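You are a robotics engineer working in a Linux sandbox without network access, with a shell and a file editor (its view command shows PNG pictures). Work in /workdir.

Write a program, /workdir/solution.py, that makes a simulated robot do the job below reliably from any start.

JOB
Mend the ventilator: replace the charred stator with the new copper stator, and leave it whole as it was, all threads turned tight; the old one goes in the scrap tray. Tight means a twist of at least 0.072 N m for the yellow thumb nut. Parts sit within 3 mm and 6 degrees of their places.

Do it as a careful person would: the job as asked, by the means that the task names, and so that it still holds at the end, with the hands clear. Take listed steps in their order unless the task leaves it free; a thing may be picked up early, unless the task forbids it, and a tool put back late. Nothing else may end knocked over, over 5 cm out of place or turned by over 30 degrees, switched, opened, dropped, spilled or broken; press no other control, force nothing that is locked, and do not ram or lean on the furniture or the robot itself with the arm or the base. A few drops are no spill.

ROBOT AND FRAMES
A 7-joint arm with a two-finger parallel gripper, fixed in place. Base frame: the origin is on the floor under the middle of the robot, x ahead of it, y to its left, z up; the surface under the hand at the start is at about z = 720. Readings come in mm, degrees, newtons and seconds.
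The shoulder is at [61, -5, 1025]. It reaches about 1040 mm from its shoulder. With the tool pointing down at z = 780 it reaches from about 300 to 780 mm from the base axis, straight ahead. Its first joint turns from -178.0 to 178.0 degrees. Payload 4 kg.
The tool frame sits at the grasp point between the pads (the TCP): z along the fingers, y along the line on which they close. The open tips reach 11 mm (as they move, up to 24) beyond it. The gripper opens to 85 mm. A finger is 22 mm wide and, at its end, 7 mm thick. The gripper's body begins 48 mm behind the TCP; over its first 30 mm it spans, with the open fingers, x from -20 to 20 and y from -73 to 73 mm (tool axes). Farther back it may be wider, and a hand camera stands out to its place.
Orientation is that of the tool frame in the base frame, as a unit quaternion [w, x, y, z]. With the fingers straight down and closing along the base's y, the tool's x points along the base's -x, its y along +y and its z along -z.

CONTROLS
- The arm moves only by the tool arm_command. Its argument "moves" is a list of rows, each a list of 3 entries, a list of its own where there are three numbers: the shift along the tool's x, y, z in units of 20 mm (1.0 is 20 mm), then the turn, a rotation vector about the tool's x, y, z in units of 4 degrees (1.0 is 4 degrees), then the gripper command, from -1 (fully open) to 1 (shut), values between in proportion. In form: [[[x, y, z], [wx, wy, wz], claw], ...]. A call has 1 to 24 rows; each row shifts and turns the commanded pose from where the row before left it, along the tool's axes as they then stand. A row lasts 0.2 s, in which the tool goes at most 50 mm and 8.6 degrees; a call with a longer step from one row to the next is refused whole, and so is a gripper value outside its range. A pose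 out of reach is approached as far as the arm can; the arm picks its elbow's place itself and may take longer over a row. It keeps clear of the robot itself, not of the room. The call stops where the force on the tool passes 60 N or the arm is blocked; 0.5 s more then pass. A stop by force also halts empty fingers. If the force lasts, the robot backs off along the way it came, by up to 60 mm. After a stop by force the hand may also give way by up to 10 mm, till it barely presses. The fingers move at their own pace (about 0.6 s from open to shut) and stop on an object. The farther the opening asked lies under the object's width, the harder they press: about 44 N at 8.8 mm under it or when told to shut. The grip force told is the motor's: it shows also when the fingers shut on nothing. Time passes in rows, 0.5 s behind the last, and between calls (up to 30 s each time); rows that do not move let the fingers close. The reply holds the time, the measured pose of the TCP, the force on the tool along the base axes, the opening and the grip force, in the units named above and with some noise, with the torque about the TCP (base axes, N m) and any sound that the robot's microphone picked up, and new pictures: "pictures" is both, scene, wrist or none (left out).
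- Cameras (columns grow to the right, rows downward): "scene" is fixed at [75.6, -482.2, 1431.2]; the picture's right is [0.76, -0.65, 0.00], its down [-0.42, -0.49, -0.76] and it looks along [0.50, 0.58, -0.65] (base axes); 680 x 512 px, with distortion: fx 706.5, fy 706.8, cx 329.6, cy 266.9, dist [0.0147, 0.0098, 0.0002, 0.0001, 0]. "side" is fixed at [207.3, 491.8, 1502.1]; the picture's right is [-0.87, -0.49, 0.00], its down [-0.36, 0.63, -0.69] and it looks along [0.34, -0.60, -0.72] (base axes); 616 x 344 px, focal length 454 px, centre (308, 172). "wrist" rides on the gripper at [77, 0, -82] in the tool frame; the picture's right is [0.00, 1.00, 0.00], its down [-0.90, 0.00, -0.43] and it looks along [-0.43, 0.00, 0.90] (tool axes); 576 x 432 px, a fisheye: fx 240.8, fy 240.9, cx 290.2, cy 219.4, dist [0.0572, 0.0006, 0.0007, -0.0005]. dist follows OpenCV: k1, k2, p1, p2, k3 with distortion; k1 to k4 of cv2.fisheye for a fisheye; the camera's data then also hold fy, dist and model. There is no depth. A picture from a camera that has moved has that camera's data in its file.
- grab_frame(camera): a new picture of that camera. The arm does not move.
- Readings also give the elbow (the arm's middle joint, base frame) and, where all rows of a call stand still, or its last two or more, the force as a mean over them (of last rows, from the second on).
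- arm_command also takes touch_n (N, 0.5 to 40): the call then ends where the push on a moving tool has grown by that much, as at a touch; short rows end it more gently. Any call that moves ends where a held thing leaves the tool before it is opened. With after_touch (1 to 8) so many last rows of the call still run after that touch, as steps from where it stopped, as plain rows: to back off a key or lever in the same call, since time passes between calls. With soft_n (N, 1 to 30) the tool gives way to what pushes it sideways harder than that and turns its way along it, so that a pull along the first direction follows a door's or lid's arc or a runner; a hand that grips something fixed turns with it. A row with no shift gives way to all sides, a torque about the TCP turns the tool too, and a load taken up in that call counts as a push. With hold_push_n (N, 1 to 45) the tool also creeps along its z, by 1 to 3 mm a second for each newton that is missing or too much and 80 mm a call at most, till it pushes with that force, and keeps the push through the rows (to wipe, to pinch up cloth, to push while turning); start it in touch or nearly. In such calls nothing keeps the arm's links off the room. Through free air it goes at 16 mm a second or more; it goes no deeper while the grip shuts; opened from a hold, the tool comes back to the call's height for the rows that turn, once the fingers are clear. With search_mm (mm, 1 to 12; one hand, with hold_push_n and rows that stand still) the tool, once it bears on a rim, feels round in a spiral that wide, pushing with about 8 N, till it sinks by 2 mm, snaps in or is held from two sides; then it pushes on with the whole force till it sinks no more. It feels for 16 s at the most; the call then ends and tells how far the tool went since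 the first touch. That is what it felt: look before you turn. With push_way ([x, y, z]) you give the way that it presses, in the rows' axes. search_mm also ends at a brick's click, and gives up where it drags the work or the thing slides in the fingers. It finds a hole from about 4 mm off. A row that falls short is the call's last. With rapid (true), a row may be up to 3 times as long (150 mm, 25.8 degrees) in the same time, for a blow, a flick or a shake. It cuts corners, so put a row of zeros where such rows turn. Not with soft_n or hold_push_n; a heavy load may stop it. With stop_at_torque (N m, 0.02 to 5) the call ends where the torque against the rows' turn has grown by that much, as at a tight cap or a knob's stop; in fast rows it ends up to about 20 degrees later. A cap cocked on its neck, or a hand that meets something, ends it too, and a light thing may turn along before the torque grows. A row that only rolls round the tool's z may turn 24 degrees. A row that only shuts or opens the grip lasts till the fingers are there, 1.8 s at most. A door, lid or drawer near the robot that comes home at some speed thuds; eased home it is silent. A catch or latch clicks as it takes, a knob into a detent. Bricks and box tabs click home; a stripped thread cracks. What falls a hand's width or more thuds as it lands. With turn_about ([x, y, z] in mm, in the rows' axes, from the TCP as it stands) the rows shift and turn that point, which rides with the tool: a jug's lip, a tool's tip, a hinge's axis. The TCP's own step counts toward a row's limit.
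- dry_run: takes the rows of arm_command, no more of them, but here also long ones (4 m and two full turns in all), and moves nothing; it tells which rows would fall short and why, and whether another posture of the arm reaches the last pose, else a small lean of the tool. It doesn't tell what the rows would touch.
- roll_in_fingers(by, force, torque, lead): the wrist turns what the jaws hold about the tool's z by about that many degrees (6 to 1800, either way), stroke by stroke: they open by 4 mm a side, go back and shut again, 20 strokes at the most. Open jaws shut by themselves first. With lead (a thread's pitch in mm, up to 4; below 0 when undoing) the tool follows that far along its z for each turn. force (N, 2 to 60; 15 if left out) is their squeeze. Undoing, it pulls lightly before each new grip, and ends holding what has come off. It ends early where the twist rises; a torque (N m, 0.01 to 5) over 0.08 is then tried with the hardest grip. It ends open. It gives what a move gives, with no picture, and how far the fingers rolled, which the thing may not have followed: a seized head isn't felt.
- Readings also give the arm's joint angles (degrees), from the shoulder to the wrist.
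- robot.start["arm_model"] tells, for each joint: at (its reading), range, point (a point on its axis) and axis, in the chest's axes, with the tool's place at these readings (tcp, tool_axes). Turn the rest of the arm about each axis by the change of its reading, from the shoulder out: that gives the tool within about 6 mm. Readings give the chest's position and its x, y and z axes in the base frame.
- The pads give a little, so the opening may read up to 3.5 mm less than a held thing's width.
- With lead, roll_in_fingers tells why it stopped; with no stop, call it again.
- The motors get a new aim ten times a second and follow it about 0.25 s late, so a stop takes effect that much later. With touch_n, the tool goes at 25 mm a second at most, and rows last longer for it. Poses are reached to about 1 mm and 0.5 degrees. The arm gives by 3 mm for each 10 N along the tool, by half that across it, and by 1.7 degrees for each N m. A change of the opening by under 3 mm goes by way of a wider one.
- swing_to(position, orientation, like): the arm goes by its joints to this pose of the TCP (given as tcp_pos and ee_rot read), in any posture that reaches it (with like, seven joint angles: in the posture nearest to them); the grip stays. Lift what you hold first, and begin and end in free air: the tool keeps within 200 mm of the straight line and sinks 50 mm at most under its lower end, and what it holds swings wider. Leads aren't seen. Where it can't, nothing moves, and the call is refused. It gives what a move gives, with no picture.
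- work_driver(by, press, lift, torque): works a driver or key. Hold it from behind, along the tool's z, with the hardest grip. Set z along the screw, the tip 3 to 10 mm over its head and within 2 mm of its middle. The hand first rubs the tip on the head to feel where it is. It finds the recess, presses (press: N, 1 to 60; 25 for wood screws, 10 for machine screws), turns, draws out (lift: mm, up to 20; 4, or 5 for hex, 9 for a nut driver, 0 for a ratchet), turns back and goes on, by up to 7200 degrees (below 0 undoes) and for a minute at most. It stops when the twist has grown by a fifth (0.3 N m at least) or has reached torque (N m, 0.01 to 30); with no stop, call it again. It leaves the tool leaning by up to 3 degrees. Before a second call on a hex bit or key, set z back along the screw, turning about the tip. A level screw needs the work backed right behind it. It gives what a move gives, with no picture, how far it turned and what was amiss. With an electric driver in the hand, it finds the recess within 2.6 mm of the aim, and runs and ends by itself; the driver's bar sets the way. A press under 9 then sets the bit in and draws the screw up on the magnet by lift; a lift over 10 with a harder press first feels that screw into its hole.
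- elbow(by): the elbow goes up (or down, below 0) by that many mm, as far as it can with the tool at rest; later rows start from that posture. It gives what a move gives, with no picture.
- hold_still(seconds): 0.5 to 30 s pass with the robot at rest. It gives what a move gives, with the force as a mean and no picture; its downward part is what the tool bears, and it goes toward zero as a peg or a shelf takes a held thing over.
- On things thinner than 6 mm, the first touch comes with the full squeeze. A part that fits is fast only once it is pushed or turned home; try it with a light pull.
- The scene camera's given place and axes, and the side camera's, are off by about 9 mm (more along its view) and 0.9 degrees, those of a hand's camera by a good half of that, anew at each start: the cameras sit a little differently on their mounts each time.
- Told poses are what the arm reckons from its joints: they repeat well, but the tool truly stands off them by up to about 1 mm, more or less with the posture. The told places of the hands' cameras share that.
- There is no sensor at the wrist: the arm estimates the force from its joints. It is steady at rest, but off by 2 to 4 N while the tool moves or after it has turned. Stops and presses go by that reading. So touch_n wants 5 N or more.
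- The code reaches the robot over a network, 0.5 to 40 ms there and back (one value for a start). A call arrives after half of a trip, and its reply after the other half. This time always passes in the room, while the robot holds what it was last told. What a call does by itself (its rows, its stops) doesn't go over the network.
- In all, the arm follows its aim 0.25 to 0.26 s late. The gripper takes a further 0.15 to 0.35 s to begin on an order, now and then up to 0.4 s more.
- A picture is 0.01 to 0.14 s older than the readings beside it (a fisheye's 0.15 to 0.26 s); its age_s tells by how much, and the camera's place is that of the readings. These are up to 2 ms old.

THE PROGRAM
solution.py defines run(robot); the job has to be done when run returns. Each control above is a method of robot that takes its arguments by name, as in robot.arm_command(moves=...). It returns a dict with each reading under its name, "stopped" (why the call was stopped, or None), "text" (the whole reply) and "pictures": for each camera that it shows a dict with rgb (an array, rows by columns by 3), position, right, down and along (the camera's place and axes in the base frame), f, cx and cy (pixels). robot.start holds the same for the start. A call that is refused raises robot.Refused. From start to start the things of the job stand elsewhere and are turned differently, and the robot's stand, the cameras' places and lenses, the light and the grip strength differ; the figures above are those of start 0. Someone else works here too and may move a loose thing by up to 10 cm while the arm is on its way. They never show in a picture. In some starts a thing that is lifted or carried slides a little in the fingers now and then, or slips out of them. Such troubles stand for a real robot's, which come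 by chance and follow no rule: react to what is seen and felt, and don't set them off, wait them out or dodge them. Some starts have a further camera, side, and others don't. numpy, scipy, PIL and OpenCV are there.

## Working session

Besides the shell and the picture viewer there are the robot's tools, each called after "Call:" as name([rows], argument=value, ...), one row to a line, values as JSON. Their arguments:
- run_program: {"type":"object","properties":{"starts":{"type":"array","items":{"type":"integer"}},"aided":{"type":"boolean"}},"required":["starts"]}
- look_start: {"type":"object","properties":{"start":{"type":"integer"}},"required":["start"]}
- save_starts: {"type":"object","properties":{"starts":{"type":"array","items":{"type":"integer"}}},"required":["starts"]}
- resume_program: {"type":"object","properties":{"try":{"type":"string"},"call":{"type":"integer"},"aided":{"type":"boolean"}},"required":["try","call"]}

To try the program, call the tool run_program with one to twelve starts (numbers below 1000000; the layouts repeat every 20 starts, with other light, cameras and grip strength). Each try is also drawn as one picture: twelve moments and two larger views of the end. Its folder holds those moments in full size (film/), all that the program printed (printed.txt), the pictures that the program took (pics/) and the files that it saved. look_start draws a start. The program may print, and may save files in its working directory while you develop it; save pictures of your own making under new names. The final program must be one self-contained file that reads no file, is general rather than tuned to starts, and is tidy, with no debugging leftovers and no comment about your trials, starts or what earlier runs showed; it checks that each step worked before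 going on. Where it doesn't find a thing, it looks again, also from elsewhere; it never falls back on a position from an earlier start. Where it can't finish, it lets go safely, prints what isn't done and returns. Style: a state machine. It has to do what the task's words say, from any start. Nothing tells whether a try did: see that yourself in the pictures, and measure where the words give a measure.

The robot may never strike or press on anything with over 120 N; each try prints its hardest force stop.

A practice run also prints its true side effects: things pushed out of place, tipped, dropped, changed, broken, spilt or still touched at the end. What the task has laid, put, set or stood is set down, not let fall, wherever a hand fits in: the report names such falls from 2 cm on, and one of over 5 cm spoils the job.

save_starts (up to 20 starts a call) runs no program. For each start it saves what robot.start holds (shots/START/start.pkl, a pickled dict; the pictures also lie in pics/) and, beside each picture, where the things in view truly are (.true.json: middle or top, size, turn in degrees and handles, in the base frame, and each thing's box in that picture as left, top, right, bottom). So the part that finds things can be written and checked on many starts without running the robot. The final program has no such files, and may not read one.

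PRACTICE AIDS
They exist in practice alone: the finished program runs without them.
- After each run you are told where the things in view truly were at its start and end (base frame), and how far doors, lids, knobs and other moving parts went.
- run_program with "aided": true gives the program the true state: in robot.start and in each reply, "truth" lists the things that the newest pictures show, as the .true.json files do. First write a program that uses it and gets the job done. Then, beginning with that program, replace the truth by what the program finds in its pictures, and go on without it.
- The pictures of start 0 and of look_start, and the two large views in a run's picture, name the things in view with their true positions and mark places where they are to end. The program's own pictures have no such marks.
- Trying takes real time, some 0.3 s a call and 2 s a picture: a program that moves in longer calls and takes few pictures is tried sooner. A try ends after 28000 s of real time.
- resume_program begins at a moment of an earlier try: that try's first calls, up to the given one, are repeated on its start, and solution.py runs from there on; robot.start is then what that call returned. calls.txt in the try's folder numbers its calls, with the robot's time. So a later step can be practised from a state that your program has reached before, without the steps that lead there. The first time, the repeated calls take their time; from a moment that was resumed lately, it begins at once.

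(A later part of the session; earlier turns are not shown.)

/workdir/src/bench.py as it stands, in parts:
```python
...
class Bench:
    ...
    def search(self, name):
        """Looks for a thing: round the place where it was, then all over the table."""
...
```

```bash
cd /workdir; cat src/job.py
```

```text
# ---------------------------------------------------------------- the thumb nuts


@dataclass(frozen=True)
class Stroke:
    """A way of turning a nut. The bridge leaves little room, so the pads take it off their middle."""
    depth: float  # of the TCP, under where the shut fingers touch the top of the seated nut
    lever: float  # from the TCP to the nut's axis
    swing: float

    def count(self, travel):
        return int(np.ceil(travel / (0.94 * THREAD_PITCH * self.swing / 360)))


THREAD_PITCH = 0.8
FIRM, DEEP, HIGH = Stroke(9.2, 6.0, 30.0), Stroke(9.2, 7.5, 54.0), Stroke(3.2, 4.0, 94.0)
CLEAR_OF_BRIDGE, OFF_THREAD = 2.1, 5.0  # how far out a nut can be taken by HIGH strokes, and comes free
RUNNING, TIGHTENING, LOOSENING = 15.0, 24.0, 26.0  # squeezes; at TIGHTENING the pads slip at about 0.15 N m
UNDO, DO_UP = 1, -1


class Nut:
    """Works one nut on its stud."""

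    def __init__(self, bench, name):
        self.arm, self.seat = bench.arm, bench.seats[name].origin
        handy = self.arm.bearing(self.seat) + HANDY_YAW
        self.yaw = handy + wrap(bench.seats[name].yaw - handy, 180)
        self.side = np.sign(attitude(self.yaw)[:, 0] @ (self.seat - bench.centre)) * -1
        self.seated_top = None
        self.top = self.seat[2] + NUT.height + tip_reach(0)

    def hand(self, lever, yaw, z, width):
        return Hand(self.seat - self.side * lever * attitude(yaw)[:, 0], yaw, width=width).at_height(z)

    def above(self):
        return self.hand(HIGH.lever, self.yaw, self.top + OFF_THREAD + 7, 0.0)

    def height(self):
        """How far the nut stands out, by touching its top with shut fingers."""
        arm = self.arm
        arm.to_height(self.above().pos[2])
        arm.grip(0.0)
        arm.move(self.above(), rest=1)
        if not arm.touch_down(self.top - 5, 5):
            raise Setback("there is no nut on the stud")
        if self.seated_top is None:
            self.top = self.seated_top = arm.pos[2]
        out = arm.pos[2] - self.top
        arm.to_height(self.above().pos[2])
        return out

    def take_up(self, stroke, sense):
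        """Brings the open fingers to the start of a stroke."""
        hand = self.hand(stroke.lever, self.yaw - sense * stroke.swing / 2, self.top - stroke.depth, 20.0)
        self.arm.grip(hand.width)
        self.arm.move(hand.at_height(max(hand.pos[2], self.arm.aim.pos[2])))
        self.arm.home_in(hand)

    def opening_for(self, squeeze):
        return 12.9 - 8.8 * min(squeeze / self.arm.strength, 1)

    def spin(self, stroke, sense, travel):
        self.take_up(stroke, sense)
        self.arm.strokes(self.side * stroke.lever, sense * stroke.swing, stroke.count(travel), self.opening_for(RUNNING))

    def wrench(self, sense, squeeze):
        """One firm stroke; returns True if the nut stood still, so that its corners worked the pads apart."""
        arm, lever = self.arm, self.side * FIRM.lever
        arm.grip(self.opening_for(squeeze))
        widths = [arm.width]
        for _ in range(3):
            arm.turn_about(lever, sense * FIRM.swing / 3)
            widths.append(arm.width)
        arm.grip(20.0)
        arm.turn_about(lever, -sense * FIRM.swing)
        return np.ptp(widths) > 0.45

    def follows_pull(self):
        """Whether the held nut comes up with a light pull."""
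        arm = self.arm
        before, rest_at = arm.pos[2], arm.aim.pos[2]
        arm.to_height(rest_at + 2.5, rest=2)
        free = arm.pos[2] - before > 1.5
        arm.to_height(rest_at)
        return free

    def undo(self):
        """Turns the nut off its thread and leaves it between the fingers."""
        arm, out = self.arm, self.height()
        for _ in range(3):
            if out < CLEAR_OF_BRIDGE - 0.3:
                self.take_up(FIRM, UNDO)
                for _ in range(2):
                    self.wrench(UNDO, LOOSENING)
                self.spin(DEEP, UNDO, CLEAR_OF_BRIDGE - out)
                out = self.height()
        if out < CLEAR_OF_BRIDGE - 0.3:
            raise Setback("it does not turn")
        self.spin(HIGH, UNDO, max(OFF_THREAD - 0.8 - out, 0))
        for _ in range(14):
            arm.grip(self.opening_for(19))
            arm.turn_about(self.side * HIGH.lever, HIGH.swing)
            if self.follows_pull():
                return
            arm.grip(20.0)
            arm.turn_about(self.side * HIGH.lever, -HIGH.swing)
        raise Setback("it does not come off its thread")

    def start(self):
        """Catches the thread with the nut that is held against the stud."""
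        arm = self.arm
        arm.grip(self.opening_for(22))
        arm.to_height(arm.aim.pos[2] - 1)
        arm.turn_about(self.side * HIGH.lever, -80)

    def do_up(self):
        """Runs the nut down and tightens it until the pads slip on it."""
        out = self.height()
        for again in range(4):
            if again and out > OFF_THREAD - 1:
                self.take_up(HIGH, DO_UP)
                self.start()
            if out > 0.25:
                if out > CLEAR_OF_BRIDGE + 0.3:
                    self.spin(HIGH, DO_UP, out - CLEAR_OF_BRIDGE)
                self.spin(DEEP, DO_UP, min(out, CLEAR_OF_BRIDGE + 0.3))
                out = self.height()
        if out > 0.25:
            raise Setback("it does not run down its thread")
        self.take_up(FIRM, DO_UP)
        slips = []
        while sum(slips[-4:]) < 3 and len(slips) < 18:
            slips.append(self.wrench(DO_UP, TIGHTENING))
        if sum(slips[-4:]) < 3 or abs(self.height()) > 0.5:
            raise Setback("it is not tight")


# ---------------------------------------------------------------- the job

STEPS = ([(name, "table") for name in ("cap", "impeller", "collar", "nut 1", "nut 2", "bridge")]
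         + [("rotor", "rest"), ("old stator", "tray")]
         + [(name, "ventilator") for name in ("new stator", "rotor", "bridge", "nut 1", "nut 2", "collar", "impeller", "cap")]
         + [("old stator", "tray")])
ROUNDS_PER_STEP = 20
MOST_PITCH = 68.0  # with more, the wrist would meet the table


class State(enum.Enum):
    SURVEY, LOCATE, UNSCREW, PICK, LIFT, PARK, SCRAP, INSERT, SCREW, PRESS, WITHDRAW, RECOVER, GIVE_UP, END = range(14)


class Repair:
    """The state machine. Each state is the method of that name, and returns the next state."""

    def __init__(self, robot):
        self.bench = Bench(robot)
        self.arm = self.bench.arm
        self.steps = list(STEPS)
        self.rounds = collections.Counter()  # that each step has taken
        self.placed = set()  # the parts that stand as the hand left them
        self.nuts = {}
        self.surveyed, self.trouble = False, ""

    @property
    def name(self):
        return self.steps[0][0]

    @property
    def goal(self):
        return self.steps[0][1]

    @property
    def kind(self):
        return KINDS[self.name]

    def run(self):
        state = State.SURVEY
        while state is not State.END:
            try:
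                state = getattr(self, state.name.lower())()
            except Setback as setback:
                self.trouble = str(setback)
                state = State.RECOVER if self.next_round() else State.GIVE_UP

    def next_round(self):
        self.rounds[self.steps[0]] += 1
        return self.rounds[self.steps[0]] < ROUNDS_PER_STEP

    # Grasps

    def grasp_offset(self):
        """Where the upright part's origin lies in tool axes when it is held."""
        nut = self.nuts.get(self.name)
        return np.array([nut.side * HIGH.lever if nut else 0.0, 0.0, self.kind.grip])

    def grasp(self):
        """The best pose of the hand for taking the part as it lies; a toppled one so that it can be tipped up."""
        bench, kind, pose = self.bench, self.kind, self.bench.poses[self.name]
        width, skip = self.span() + 18, bench.stack() if bench.on_spindle(self.name, pose) else [self.name]
        if not pose.toppled:
            return bench.handiest([bench.hand_at(pose.origin, self.grasp_offset(), pose.yaw + hold, 0, width)
                                   for hold in kind.holds], *skip)
        if pose.tilt > 135:
            offset = [-5, 0, tip_reach(min(self.span(), 85)) - 8]
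            return bench.handiest([bench.hand_at(pose.origin, offset, pose.yaw + turn, -15, width)
                                   for turn in range(90, 450, kind.period or 30)], *skip)
        point, offset = pose.points(kind.flank * Z), (tip_reach(self.span()) - 5) * Z
        tipping, shifting = (bench.hand_at(point, offset, heading(pose.axes[:, 2]) + turn, pitch, width)
                             for turn, pitch in ((180, -15), (0, 0)))
        maps = bench.room_maps(*skip)
        handy = bench.awkwardness(tipping, maps) < bench.awkwardness(shifting, maps) + 500
        return tipping if handy and bench.in_reach(tipping) else shifting

    def span(self):
        """What the fingers close on, as the part lies."""
        kind, tilt = self.kind, self.bench.poses[self.name].tilt
        return 2 * kind.radius if tilt > 135 else kind.girth if tilt > 20 and kind.girth else kind.width

    def lean(self):
        """The pitch of the hand at which the held part is upright."""
        up = self.bench.held.axes[:, 2]
        return wrap(np.degrees(np.arctan2(up[0], -up[2])) - 45) + 45

    def hands_for(self, seat):
        """The poses of the hand that bring the held part to a seat."""
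        held, pitch, period = self.bench.held, self.lean(), self.kind.period or 15
        yaw = seat.yaw - heading(attitude(0, pitch) @ held.axes[:, 0])
        return [self.bench.hand_at(seat.origin, held.origin, yaw + turn, pitch, self.arm.gripped + 16)
                for turn in range(0, 360, period)]

    def held_as_taken(self):
        """Looks at the part in the fingers and notes where it is; returns False if it has slid."""
        bench, kind, views = self.bench, self.kind, [self.bench.look()]
        expected = bench.carried()
        seen = max(refine(views, kind, expected, [X, Y], [Z] if kind.period else []),
                   best_fit(views, kind, [expected], [X, Y], 10), key=lambda pose: pose.score)
        if seen.score < 0.75 * SEEN:
            return False
        steady = abs((seen.origin - expected.origin) @ self.arm.axes[:, 0]) < 1.2 + kind.grip / 80
        bench.held = bench.in_tool_axes(Pose(seen.axes, (seen.origin + expected.origin) / 2) if steady else seen)
        return steady

    def let_go(self, pose):
        width = min(self.arm.gripped + 16, 85.0)
        self.bench.put(pose)
        self.arm.grip(width)
        self.arm.to_height(min(self.arm.aim.pos[2] + HOVER, self.arm.ceiling(self.arm.aim)), step=20)

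    # States

    def survey(self):
        self.bench.survey()
        self.surveyed = True
        return State.LOCATE

    def locate(self):
        """Looks at the step's part: goes on to the next step if it is where it should be, else fetches it."""
        bench, name = self.bench, self.name
        if name not in bench.seats:
            bench.gauge()
            self.nuts = {nut: Nut(bench, nut) for nut in ("nut 1", "nut 2")}
        bench.find(name, lambda: bench.cleared(self.grasp().raised(HOVER)))
        place = bench.whereabouts(name)
        if place == "ventilator":
            bench.poses[name] = bench.seats[name]
        if place == self.goal and name in self.placed:
            self.steps.pop(0)
            return State.LOCATE if self.steps else State.WITHDRAW
        if not self.next_round():
            raise Setback("it does not stay in its place")
        if name in self.nuts and bench.on_spindle(name, bench.poses[name]):
            return State.SCREW if self.goal == "ventilator" else State.UNSCREW
        return State.PICK

    def unscrew(self):
        bench, nut = self.bench, self.nuts[self.name]
        self.placed.discard(self.name)
        self.arm.move(nut.above().at_height(self.arm.aim.pos[2]))
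        nut.undo()
        self.arm.grip(0.0)
        bench.poses[self.name] = bench.seats[self.name].raised(OFF_THREAD)
        bench.take(self.name)
        return State.LIFT

    def pick(self):
        arm, hand = self.arm, self.grasp()
        self.placed.discard(self.name)
        arm.aim = replace(arm.aim, width=hand.width)
        arm.move(hand.at_height(arm.aim.pos[2]))
        arm.home_in(hand.raised(min(self.kind.height + 4, arm.aim.pos[2] - hand.pos[2])))
        arm.touch_down(hand.pos[2], 8)
        if arm.pos[2] > hand.pos[2] + 3:
            raise Setback("something is in the way of the fingers")
        arm.grip(0.0)
        if abs(arm.width - self.span()) > 3.5:
            raise Setback("the fingers did not close on it")
        arm.strength = arm.squeeze
        self.bench.take(self.name)
        self.bench.held.origin[1] = 0.0
        return State.LIFT

    def lift(self):
        """Draws the part straight up; puts it back if it snags or brings the rotor along."""
        arm, bench, start = self.arm, self.bench, self.bench.carried()
        fitted, low = bench.on_spindle(self.name, start), arm.aim.pos[2]
        rise = bench.terrain.level + self.kind.entry + 12 - start.origin[2] if fitted else 30.0
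        snagged = not arm.draw_up(low + rise)
        if fitted and self.name == "bridge" and not snagged:
            rotor = bench.recognise("rotor", [bench.look()], bench.seats["rotor"])
            snagged = rotor.score < SEEN or rotor.origin[2] > bench.seats["rotor"].origin[2] + 5
        if snagged:
            arm.touch_down(low - 2, 10)
            self.let_go(bench.carried())
            raise Setback("it does not come away freely")
        return self.destination()

    def destination(self):
        if self.name == "rotor" and self.lean() > 20:
            return self.to_rest()
        if abs(self.lean()) > 20 or self.goal == "table":
            return State.PARK
        return State.SCRAP if self.goal == "tray" else State.INSERT

    def to_rest(self):
        """The rotor cannot stand on the table: it is taken anew from its rest."""
        if self.goal != "rest":
            self.steps.insert(0, ("rotor", "rest"))
        return State.INSERT

    def lower_onto(self, hand):
        """Brings the load down until it rests; it may have slid in the fingers."""
        self.bench.travel(self.bench.cleared(hand.raised(20)))
        if not self.arm.touch_down(hand.pos[2] - 20):
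            raise Setback("there is nothing under it")
        if self.arm.pos[2] > hand.pos[2] + 14:
            self.arm.to_height(self.arm.pos[2] + HOVER)
            raise Setback("something is in its way")

    def set_down(self, pitch):
        """Brings the load to rest on a bare place; gives the pose that it has there."""
        arm, bench, kind, held = self.arm, self.bench, self.kind, self.bench.held
        turns = (80, 100, 260, 280) if pitch or abs(self.lean()) > 20 else (HANDY_YAW, 100, 170, 65, 205)

        def hands_at(place):
            yaws = [arm.bearing(place) + turn for turn in turns]
            return [bench.hand_at(resting(kind, attitude(yaw, pitch) @ held.axes, place).origin, held.origin,
                                  yaw, pitch, arm.gripped + 16) for yaw in yaws]

        self.lower_onto(bench.first_in_reach(bench.free_places(kind.radius, hands_at)))
        pose = bench.carried()
        return resting(kind, pose.axes, np.r_[bulk(kind, pose)[:2], bench.terrain.level])

    def park(self):
        """Sets the part on the table, tipping it towards upright if it is held on its side."""
        bench, kind, lean = self.bench, self.kind, self.lean()
        if self.name == "rotor" and abs(lean) < 20:
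            bench.held = bench.in_tool_axes(self.set_down(lean))  # the touch tells how deep it is held
            return self.to_rest()
        pose = self.set_down(0.0 if lean < 20 else lean - 90 if self.name == "rotor" else min(lean, MOST_PITCH))
        settled = max(ways_to_lie(kind, True), key=lambda axes: np.trace(axes.T @ pose.axes))
        self.let_go(resting(kind, settled, np.r_[bulk(kind, pose)[:2], bench.terrain.level]))
        self.placed.add(self.name)
        if abs(lean) > 20:
            bench.shaken.add(self.name)
        return State.LOCATE

    def find_home(self, home):
        bench = self.bench
        bench.find(home, lambda: bench.overlook(bench.poses[home].origin, 90, 130))
        return bench.poses[home]

    def scrap(self):
        seat = self.find_home("tray").raised(TRAY_FLOOR)
        hands = self.hands_for(seat) + self.hands_for(Pose(spin(90) @ seat.axes, seat.origin))
        self.lower_onto(self.bench.handiest(hands, "tray"))
        self.let_go(Pose(self.bench.carried().axes, seat.origin))
        self.placed.add(self.name)
        return State.LOCATE

    def sink_to(self, z):
        """Lowers the part into its seat, feeling for the way in where it stops short."""
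        arm = self.arm
        for _ in range(4):
            if not arm.touch_down(z - 6):
                return False
            stopped_at = arm.pos[2]
            if stopped_at > z + 2:
                arm.feel_around()
            if arm.pos[2] < z + 2:
                return True
            if arm.pos[2] > stopped_at - 2:
                return False
        return False

    def insert(self):
        """Lowers the part onto its shaft or studs, or the rotor into its rest."""
        arm, bench, kind, name = self.arm, self.bench, self.kind, self.name
        if self.goal == "rest":
            seat, depth = self.find_home("rest").raised(REST_SEAT), KINDS["rest"].height - REST_SEAT
        else:
            seat, depth = bench.seats[name], kind.entry - kind.seat
        short = OFF_THREAD if name in self.nuts else 2.0 if name == "cap" else 0.0
        if name in self.nuts:
            yaw = self.nuts[name].yaw + 40
        else:
            yaw = bench.handiest(self.hands_for(seat), self.goal, *bench.stack()).yaw
        bench.travel(bench.cleared(bench.hand_at(seat.origin, bench.held.origin, yaw, self.lean()).raised(depth + 12)))
        for twist in (0.0, 2.0, -2.0):
            if not self.held_as_taken():
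                break
            if kind.period:
                yaw = min((hand.yaw for hand in self.hands_for(seat)), key=lambda other: abs(other - yaw))
            hand = bench.hand_at(seat.origin, bench.held.origin, yaw + twist, self.lean())
            arm.home_in(hand.raised(depth + 5))
            if self.sink_to(hand.pos[2] + short):
                return self.release_in(seat)
            arm.to_height(hand.pos[2] + depth + 12, step=8)
        raise Setback("it does not go in")

    def release_in(self, seat):
        if self.name == "cap":
            self.arm.touch_down(self.arm.pos[2] - 8, 12)
            self.let_go(seat)
            return State.PRESS
        if self.name in self.nuts:
            self.bench.put(seat)
            self.nuts[self.name].start()
            self.arm.grip(20.0)
            return State.SCREW
        self.let_go(seat)
        self.placed.add(self.name)
        return State.LOCATE

    def screw(self):
        self.nuts[self.name].do_up()
        self.placed.add(self.name)
        self.arm.to_height(self.arm.aim.pos[2] + 15)
        self.arm.grip(self.kind.width + 18)
        return State.LOCATE

    def press(self):
        """Presses the cap home with shut fingers, and checks its height."""
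        arm = self.arm
        top = self.bench.seats["cap"].origin + (self.kind.height + tip_reach(0)) * Z
        arm.grip(0.0)
        arm.move(replace(arm.aim, pos=top + 10 * Z))
        if not arm.touch_down(top[2] - 15, 14) or abs(arm.pos[2] - top[2]) > 2:
            raise Setback("it is not home")
        arm.to_height(top[2] + 27)
        arm.grip(self.kind.width + 18)
        self.placed.add("cap")
        return State.LOCATE

    def withdraw(self):
        with contextlib.suppress(Setback):
            self.bench.travel(self.bench.cleared(self.bench.lookout(*LOOKOUTS[2])))
        print("The ventilator is mended, and the charred stator is in the scrap tray.")
        return State.END

    def back_off(self):
        arm = self.arm
        arm.gripped = 0.0
        arm.grip(min(max(arm.width, arm.aim.width) + 10, 85.0))
        arm.to_height(min(arm.aim.pos[2] + HOVER, arm.ceiling(arm.aim)))

    def recover(self):
        """After a setback: a part still in the hand is set down to be taken anew; one that fell is looked for."""
        bench = self.bench
        if self.rounds[self.steps[0]] > 2:
            bench.shaken.add(self.name)
        if self.arm.carries:
            return State.PARK
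        if bench.load:
            name = bench.load
            bench.put(bench.carried())
            bench.lose(name)
        self.back_off()
        return State.LOCATE if self.surveyed else State.SURVEY

    def give_up(self):
        """Lays down what the hand holds, stands clear and tells what is left to do."""
        with contextlib.suppress(Setback):
            if self.arm.carries:
                self.let_go(self.set_down(MOST_PITCH if self.name == "rotor" and self.lean() < 20 else 0.0))
        with contextlib.suppress(Setback):
            if self.arm.carries:
                self.arm.touch_down(self.bench.terrain.level)
            self.back_off()
        print(f"Not done ({self.trouble}): " + ", ".join(f"{name} to the {goal}" for name, goal in self.steps))
        return State.END


def run(robot):
    Repair(robot).run()
```

```bash
cd /workdir; cat x5.py; cat x_off.py; cat dev.py; cat mkdrop.sh; cat tl.sh; cat ed.py
```

```text
from x_off import *
from scipy.ndimage import map_coordinates
def tumbled(views, kind, place, count=6):
    """Poses at any tilt in which a thing's body lies within its colour in all views."""
    rng, reach = np.random.default_rng(0), 12 + kind.radius / 3 + kind.height / 6
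    middle = cloud(kind).mean(0); body = rng.permutation(cloud(kind))[:60] - middle
    maps = [smooth(v.paint(kind.paint) * 0.6 + 0.4 * ~v.table, 1.5) for v in views]
    axes = Rotation.random(1500, random_state=0)
    at = place + rng.uniform(-1, 1, (1500, 3)) * [reach, reach, 0]
    at[:, 2] += rng.uniform(0, reach, 1500) - (body @ axes.as_matrix()[:, 2].T).min(0)
    def fit(axes, at):
        pts = at[:, None] + np.einsum('nij,pj->npi', axes.as_matrix(), body)
        inside = np.array([sample(m, v.pixels(pts)) for m, v in zip(maps, views)])
        return (inside.mean(0)**2).mean(1) - 0.05 * (place[2] - pts[..., 2].min(1)).clip(0)
    scores = fit(axes, at)
    for spread in np.geomspace(1, 0.1, 40):
        keep = np.argsort(-scores)[:max(int(1500 * spread), 200)]; axes, at, scores = axes[keep], at[keep], scores[keep]
        a2 = Rotation.from_rotvec(rng.normal(0, 0.35 * spread, at.shape)) * axes; t2 = at + rng.normal(0, 5 * spread, at.shape); s2 = fit(a2, t2)
        better = s2 > scores
        axes = Rotation.from_quat(np.where(better[:, None], a2.as_quat(), axes.as_quat())); at = np.where(better[:, None], t2, at); scores = np.maximum(scores, s2)
    out = []
    for i in np.argsort(-scores):
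        A = axes[i].as_matrix(); p = Pose(A, at[i] - A @ middle, scores[i])
        if all(A[:, 2] @ o.axes[:, 2] < 0.85 or (kind.period and abs(A[:, 0] @ o.axes[:, 0]) < 0.85) for o in out): out.append(p)
        if len(out) == count: break
    return out
if __name__=='__main__':
  for run,nums,name,place in (('029_start7',(4,5,6,7),'rotor',[590,115,719.7]),('029_start7',(75,76,77,78),'cap',[570,190,719.7]),('028_start7',(7,8,9),'nut 1',[563,75,719.7]),('027_start7',(7,8),'bridge',[503,305,719.7]),('028_start7',(43,44,45),'bridge',[410,185,719.7])):
    ds=[pic(run,n) for n in nums]; vs=[view_of(g,d) for d in ds]; k=KINDS[name]; print(name,truth(ds[0],name)); t0=time.time()
    ps=tumbled(vs,k,np.array(place,float)); print(f'{time.time()-t0:.1f}')
    for p in ps:
        q=judged(vs,k,refine(vs,k,p,[X,Y,Z],[X,Y,Z])); print('   ',desc(name,p),f'head {heading(p.axes[:,2]):.0f} ->',desc(name,q),f'head {heading(q.axes[:,2]):.0f} {time.time()-t0:.1f}')
from dat import *
import time
g=lib('shapes','fit','terrain','bench'); globals().update({k:v for k,v in g.items() if k not in('load','find','hand')})
np.set_printoptions(suppress=True,precision=1)
def pic(run,n): return load(glob.glob(f'runs/{run}/{n:03d}_*')[0])
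def bench_at(run,t):
    f=max((f for f in glob.glob(f'runs/{run}/snap*.pk') if float(f.split('snap')[1][:-3])<=t))
    d=pickle.load(open(f,'rb')); b=Bench.__new__(Bench); b.load=b.held=None; b.mount=d['mount']
    b.poses,b.seats,b.lost=({n:Pose(*p) for n,p in d[k].items()} for k in('poses','seats','lost')); b.shaken=set(b.lost)
    b.terrain=Terrain(d['grid']); b.terrain.misses=d['misses'].astype(int); b.terrain.ever_bare=d['bare']; return b
def truth(d,name):
    return [(t['centre'],t['yaw'],t['tilt']) for t in tr(d,NAMES[SHORT.get(name,name)])]
def desc(name,p): return f"{p.score:.2f} c={p.points(KINDS[name].height/2*Z)} yaw {p.yaw:.0f} tilt {p.tilt:.0f}"


# ---- development hooks
import pickle, time, traceback
cv2.setNumThreads(1)
np.set_printoptions(suppress=True, precision=1, linewidth=200)
_log = open('detail.txt', 'w'); _S = dict(n=0, truth=None, job=None, all={})
_N = {'cap':'white nose cap','impeller':'blue impeller','collar':'brown oil collar','nut 1':'yellow thumb nut','nut 2':'yellow thumb nut','bridge':'bearing bridge','rotor':'small rotor','old stator':'charred stator','new stator':'copper stator','rest':'rotor rest','tray':'scrap tray'}
def say(*x, loud=False):
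    j = _S['job']; t = j.arm.reply['time_s'] if j else 0
    print(f't={t:.0f}', *x, file=_log, flush=True)
    if loud: print(f't={t:.0f}', *x)
def _err(name, pose):
    l = [t for t in _S['all'].get(_N.get(name), [])]
    if not l: return ''
    t = min(l, key=lambda t: apart(np.array(t['centre']), pose.origin)); k = KINDS[name]
    if t['tilt'] > 10: return f"TRUE tilt {t['tilt']} c {t['centre']}"
    p = np.array(t['centre'], float); p[2] = np.mean(t['foot_top_z']) - k.height / 2
    if name == 'impeller': p += spin(t['yaw'] + 90) @ [0, 10.7, 0]
    y = t['yaw'] + (45 if name == 'bridge' or 'stator' in name else 0)
    return f"ERR {pose.origin - p} {wrap(pose.yaw - y, k.period) if k.period else 0:.1f}"
def _hook(cls, fn):
    def deco(new):
        old = getattr(cls, fn); setattr(cls, fn, lambda self, *a, **k: new(old, self, *a, **k))
    return deco
@_hook(Arm, 'send')
def _(old, a, rows, **o):
    try: return old(a, rows, **o)
    finally:
        r = a.reply; h = [l for l in r['text'].split('\n') if 'heard' in l or 'went since' in l]
        if r.get('truth') and 'pictures' in o:
            _S['truth'] = r['truth']
            for n in set(t['name'] for t in r['truth']): _S['all'][n] = [t for t in r['truth'] if t['name'] == n]
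        print(f"   t={r['time_s']:.0f} n={len(rows)} p={a.pos} e={a.pos-a.aim.pos} y={a.aim.yaw:.1f} pi={a.aim.pitch:.0f} F={r['force']} w={r['grip_width']} gf={r['grasp_force']} j={np.round(r['joint angles']).astype(int)}", [k[:6] for k in o], (r['stopped'] or '')[:70], h or '', file=_log, flush=True)
@_hook(Bench, 'look')
def _(old, b):
    v = old(b); a = b.arm; j = _S['job']
    d = dict(a.reply['pictures']['wrist']); d.update(tcp=a.reply['tcp_pos'], q=a.reply['ee_rot'], truth=a.reply.get('truth'), w=a.width, mount=b.mount, poses={n: (p.axes, p.origin.copy()) for n, p in b.poses.items()})
    d['rgb'] = cv2.imencode('.png', d['rgb'])[1]
    tag = (j.name.replace(' ', '') if j.steps else 'end') + '_' + _S.get('state', '')
    pickle.dump(d, open(f"{_S['n']:03d}_{tag}.pkl", 'wb')); say('PIC', _S['n'], tag); _S['n'] += 1
    return v
@_hook(Bench, 'recognise')
def _(old, b, name, views, guess):
    t = time.process_time(); p = old(b, name, views, guess)
    say('SEE', name, 'spindle' if b.on_spindle(name, guess) else 'free', f'{p.score:.2f}', p.origin, f'yaw {p.yaw:.1f} tilt {p.tilt:.0f} d', p.origin - guess.origin, _err(name, p), f'cpu {time.process_time()-t:.1f}', loud=p.score < SEEN); return p
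@_hook(Bench, 'pick_out')
def _(old, b, name, *a):
    t = time.process_time(); lost = name in b.lost; ok = old(b, name, *a); p = b.poses.get(name)
    say('SPOT', name, *((f'{p.score:.2f}', p.origin - b.centre, f'yaw {p.yaw:.0f} tilt {p.tilt:.0f}', _err(name, p)) if ok else ('none',)), f'cpu {time.process_time()-t:.1f}', loud=not ok); return ok
@_hook(Bench, 'inspect')
def _(old, b, name):
    t = time.process_time(); old(b, name); p = b.poses.get(name) or b.lost[name]
    say('INSPECT', name, name in b.poses, f'{p.score:.2f}', p.points(KINDS[name].height / 2 * Z), f'yaw {p.yaw:.0f} tilt {p.tilt:.0f}', _err(name, p), f'cpu {time.process_time()-t:.1f}')
@_hook(Arm, 'can_follow')
def _(old, a, path):
    ok = old(a, path); h = path[-1]; say('DRY', ok, h.pos, f'turn {h.yaw - a.bearing(h.pos):.0f} pitch {h.pitch:.0f}'); return ok
@_hook(Bench, 'survey')
def _(old, b):
    old(b); say('SURVEY', b.centre, 'mount', np.round(b.mount, 2).tolist(), _err('impeller', b.seats['impeller']))
@_hook(Bench, 'gauge')
def _(old, b):
    c = b.centre.copy(); old(b); say('GAUGE', b.centre, b.centre - c, f"{b.seats['bridge'].yaw:.2f}", _err('bridge', b.seats['bridge']))
@_hook(Repair, 'held_as_taken')
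def _(old, j):
    h = j.bench.held; ok = old(j); g = j.bench.held
    say('HELD', j.name, ok, h.origin, g.origin - h.origin, f'{wrap(g.yaw - h.yaw):.1f}', _S.get('fit'), _err(j.name, j.bench.carried()), loud=not ok); return ok
_bf = best_fit
def best_fit(v, k, poses, *a):
    p = _bf(v, k, poses, *a); _S['fit'] = f'{p.score:.2f} {p.origin - poses[0].origin}'; return p
@_hook(Repair, 'sink_to')
def _(old, j, z):
    ok = old(j, z); say('SINK', j.name, ok, f'{j.arm.pos[2] - z:.1f}', loud=not ok); return ok
for _n in ('height', 'wrench', 'follows_pull'):
    def _w(old, n, *a, _n=_n):
        r = old(n, *a); say('NUT', _n, round(float(r), 2)); return r
    _hook(Nut, _n)(_w)
for _s in State:
    def _w(old, j, _s=_s):
        _S['state'] = _s.name.lower(); say('STATE', _s.name, j.steps[:1], j.rounds[j.steps[0]] if j.steps else '')
        try: return old(j)
        except Setback as e:
            say('SETBACK', _s.name, j.steps[:1], e, 'at', j.arm.pos - (j.bench.centre if j.bench.poses else 0), loud=True); raise
    if _s is not State.END: _hook(Repair, _s.name.lower())(_w)
def _flat(d): return {n: (p.axes, p.origin.copy()) for n, p in d.items()}
@_hook(Repair, 'locate')
def _(old, j):
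    b = j.bench; T = b.terrain
    pickle.dump(dict(mount=b.mount, poses=_flat(b.poses), seats=_flat(b.seats), lost=_flat(b.lost), grid=T.grid[100, 100], misses=T.misses.clip(0, 9).astype('u1'), bare=T.ever_bare, steps=j.steps, placed=j.placed,
                     tops={n: v.seated_top for n, v in j.nuts.items()}, strength=j.arm.strength, yaw=j.arm.aim.yaw, width=j.arm.aim.width), open(f"snap{j.arm.reply['time_s']:06.1f}.pk", 'wb'))
    return old(j)
def restore(robot, f):
    robot.start.setdefault('arm_model', pickle.load(open('/workdir/shots/0/start.pkl', 'rb'))['arm_model'])
    d = pickle.load(open(f, 'rb')); j = _S['job'] = Repair(robot); b = j.bench
    b.mount = d['mount']; b.poses, b.seats, b.lost = ({n: Pose(*p) for n, p in d[k].items()} for k in ('poses', 'seats', 'lost'))
    b.terrain = Terrain(d['grid']); b.terrain.misses = d['misses'].astype(int); b.terrain.ever_bare = d['bare']
    j.steps, j.placed, j.surveyed = d['steps'], d['placed'], True
    j.arm.strength, j.arm.aim.yaw, j.arm.aim.width = d['strength'], d['yaw'], d['width']; j.arm.resync()
    for n, top in d['tops'].items():
        j.nuts[n] = Nut(b, n)
        if top: j.nuts[n].top = j.nuts[n].seated_top = top
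    b.survey = lambda: None
    return j
def guarded(f):
    try: f()
    except Exception: say(traceback.format_exc()[-700:], loud=True)
def run(robot):
    _S['job'] = Repair(robot); guarded(_S['job'].run)
#!/bin/sh
# usage: mkdrop.sh BASE SEED PLAN
printf "\nBASE, SEED, PLAN = '%s', %s, %s\n" "$1" "$2" "$3" > /tmp/plan.py
./build.sh dev.py && cat /tmp/plan.py t_drop.py >> solution.py
#!/bin/sh
# tl.sh run from to [all]
awk -F'[= ]+' -v a=$2 -v b=$3 '{t=($1==""?$3:$2)} t>=a && t<=b' runs/$1/detail.txt | sed 's/ e=\[[^]]*\]//; s/the force on the tool changed.*//; s/ cpu.*//' | if [ -z "$4" ]; then grep -v "^   t=" | grep -v -E "STATE (RECOVER|LOCATE|LIFT)" | sed 's/^t=[0-9]* PIC \([0-9]*\).*/#\1/' | tr '\n' '~' | sed 's/\(#[0-9]*\)~/\1 /g' | tr '~' '\n'; else cat; fi | cut -c1-170
def sub(f,*pairs):
    s=open(f).read()
    for a,b in zip(pairs[::2],pairs[1::2]):
        assert s.count(a)==1,(s.count(a),a)
        s=s.replace(a,b)
    open(f,'w').write(s)
def block(f,start,end,new):
    s=open(f).read(); a=s.index(start); b=s.index(end,a+1) if end else len(s)
    open(f,'w').write(s[:a]+new+s[b:])
```

```bash
cd /workdir; cat t_drop.py; ls runs | tail -20; grep -c "j=" runs/026_start7/detail.txt runs/029_start7/detail.txt; python3 - <<'E'
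import re,numpy as np,glob
for f in sorted(glob.glob('runs/02[6-9]*/detail.txt')):
    J=[];P=[]
    for l in open(f):
        m=re.search(r'pi=(-?\d+).*j=\[([^\]]*)\]',l)
        if m: J.append(list(map(int,m.group(2).split())));P.append(int(m.group(1)))
    if J:
        J=np.array(J);print(f,J.min(0),J.max(0))
E
```

```text
_rng = np.random.default_rng(SEED)
@_hook(Repair, 'destination')
def _(old, j):
    if not _S.get('drop'): return old(j)
    _S['drop'] = 0
    a, b = j.arm, j.bench
    pitch = _S['pitch']
    hands = b.free_places(45, lambda p: [b.hand_at(p + _S['high'] * Z, b.held.origin, a.bearing(p) + (100 if pitch > 30 else 135), pitch)])
    h = b.first_in_reach(hands); d = spin(_rng.uniform(0, 360))[:, 0] * _S['speed']
    b.travel(b.cleared(replace(h, pos=h.pos - 3 * d)))
    goal = replace(a.aim, pos=a.aim.pos + 4 * d)
    rows = a.rows_along([goal], _S['speed'] + 0.1)
    for r in rows[1:]: r[2] = claw_for(a.gripped + 25)
    a.aim = goal; a.send(rows + [[STILL, STILL, rows[-1][2]]] * 3); say('DROPPED', j.name, pitch, a.pos - b.centre, loud=True)
    a.grip(0.0); a.grip(0.0)
    raise Setback('dropped')
def run(robot):
    import glob
    t = robot.start['time_s']
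    f = min(glob.glob(f'/workdir/runs/{BASE}/snap*.pk'), key=lambda f: abs(float(f.split('snap')[1][:-3]) - t))
    j = restore(robot, f)
    for name, pitch, high, speed in PLAN:
        _S.update(drop=1, pitch=pitch, high=high, speed=speed)
        j.steps = [(name, 'rest' if name == 'rotor' else 'table')]; j.placed.discard(name); j.rounds.clear()
        j.withdraw = lambda: State.END
        guarded(j.run)
        if j.bench.load: j.bench.put(j.bench.carried())
        say('RESULT', name, 'ok' if not j.steps else 'FAILED', sum(j.rounds.values()), loud=True)
024_start13
025_start0
025_start13
025_start5
025_start6
026_start1
026_start10
026_start12
026_start13
026_start15
026_start17
026_start18
026_start2
026_start3
026_start4
026_start7
026_start8
027_start7
028_start7
029_start7
runs/026_start7/detail.txt:531
runs/029_start7/detail.txt:292
runs/026_start1/detail.txt [ -57    9  -66   73  -31   15 -137] [ 36  66  40 129  61  75   8]
runs/026_start10/detail.txt [ -33    9  -69   42  -30   31 -132] [ 39  65  35 108  46  88  47]
runs/026_start12/detail.txt [ -52    9  -56   20  -34   31 -129] [ 20  75  40 107  45  92  36]
runs/026_start13/detail.txt [ -41    9  -48   22  -29   37 -124] [ 32  74  34 100  42  91  45]
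runs/026_start15/detail.txt [ -67    9  -62   60  -34   24 -123] [ 20  66  43 121  59  76  83]
runs/026_start17/detail.txt [ -26    9  -47   48  -35   33 -128] [ 33  69  41 108  42  86  12]
runs/026_start18/detail.txt [ -50    9  -36   80   -4   33 -124] [ 27  47   5 104  37  75  71]
runs/026_start2/detail.txt [ -40    9  -65   48  -33   28 -130] [ 30  70  40 111  58  77  15]
runs/026_start3/detail.txt [ -50    9  -84   54  -33   23 -135] [ 40  73  41 117  68  82 135]
runs/026_start4/detail.txt [ -42    9  -69   74  -34   19 -138] [ 36  73  43 127  67  76  70]
runs/026_start7/detail.txt [ -48    9  -76   66  -34   24 -133] [ 33  79  42 120  73  84  77]
runs/026_start8/detail.txt [ -43    9  -83   63  -35   21 -138] [ 37  66  45 122  60  80  16]
runs/027_start7/detail.txt [ -82   23  -90   46   20   28 -169] [ 60  86  -4 142  86 102  78]
runs/028_start7/detail.txt [ -63   19 -110   56 -124  -85 -175] [ 79  85  53 145 102 117 101]
runs/029_start7/detail.txt [ -46   13  -86   64  -28 -113 -176] [ 93  97 114 145 140  82  90]
```

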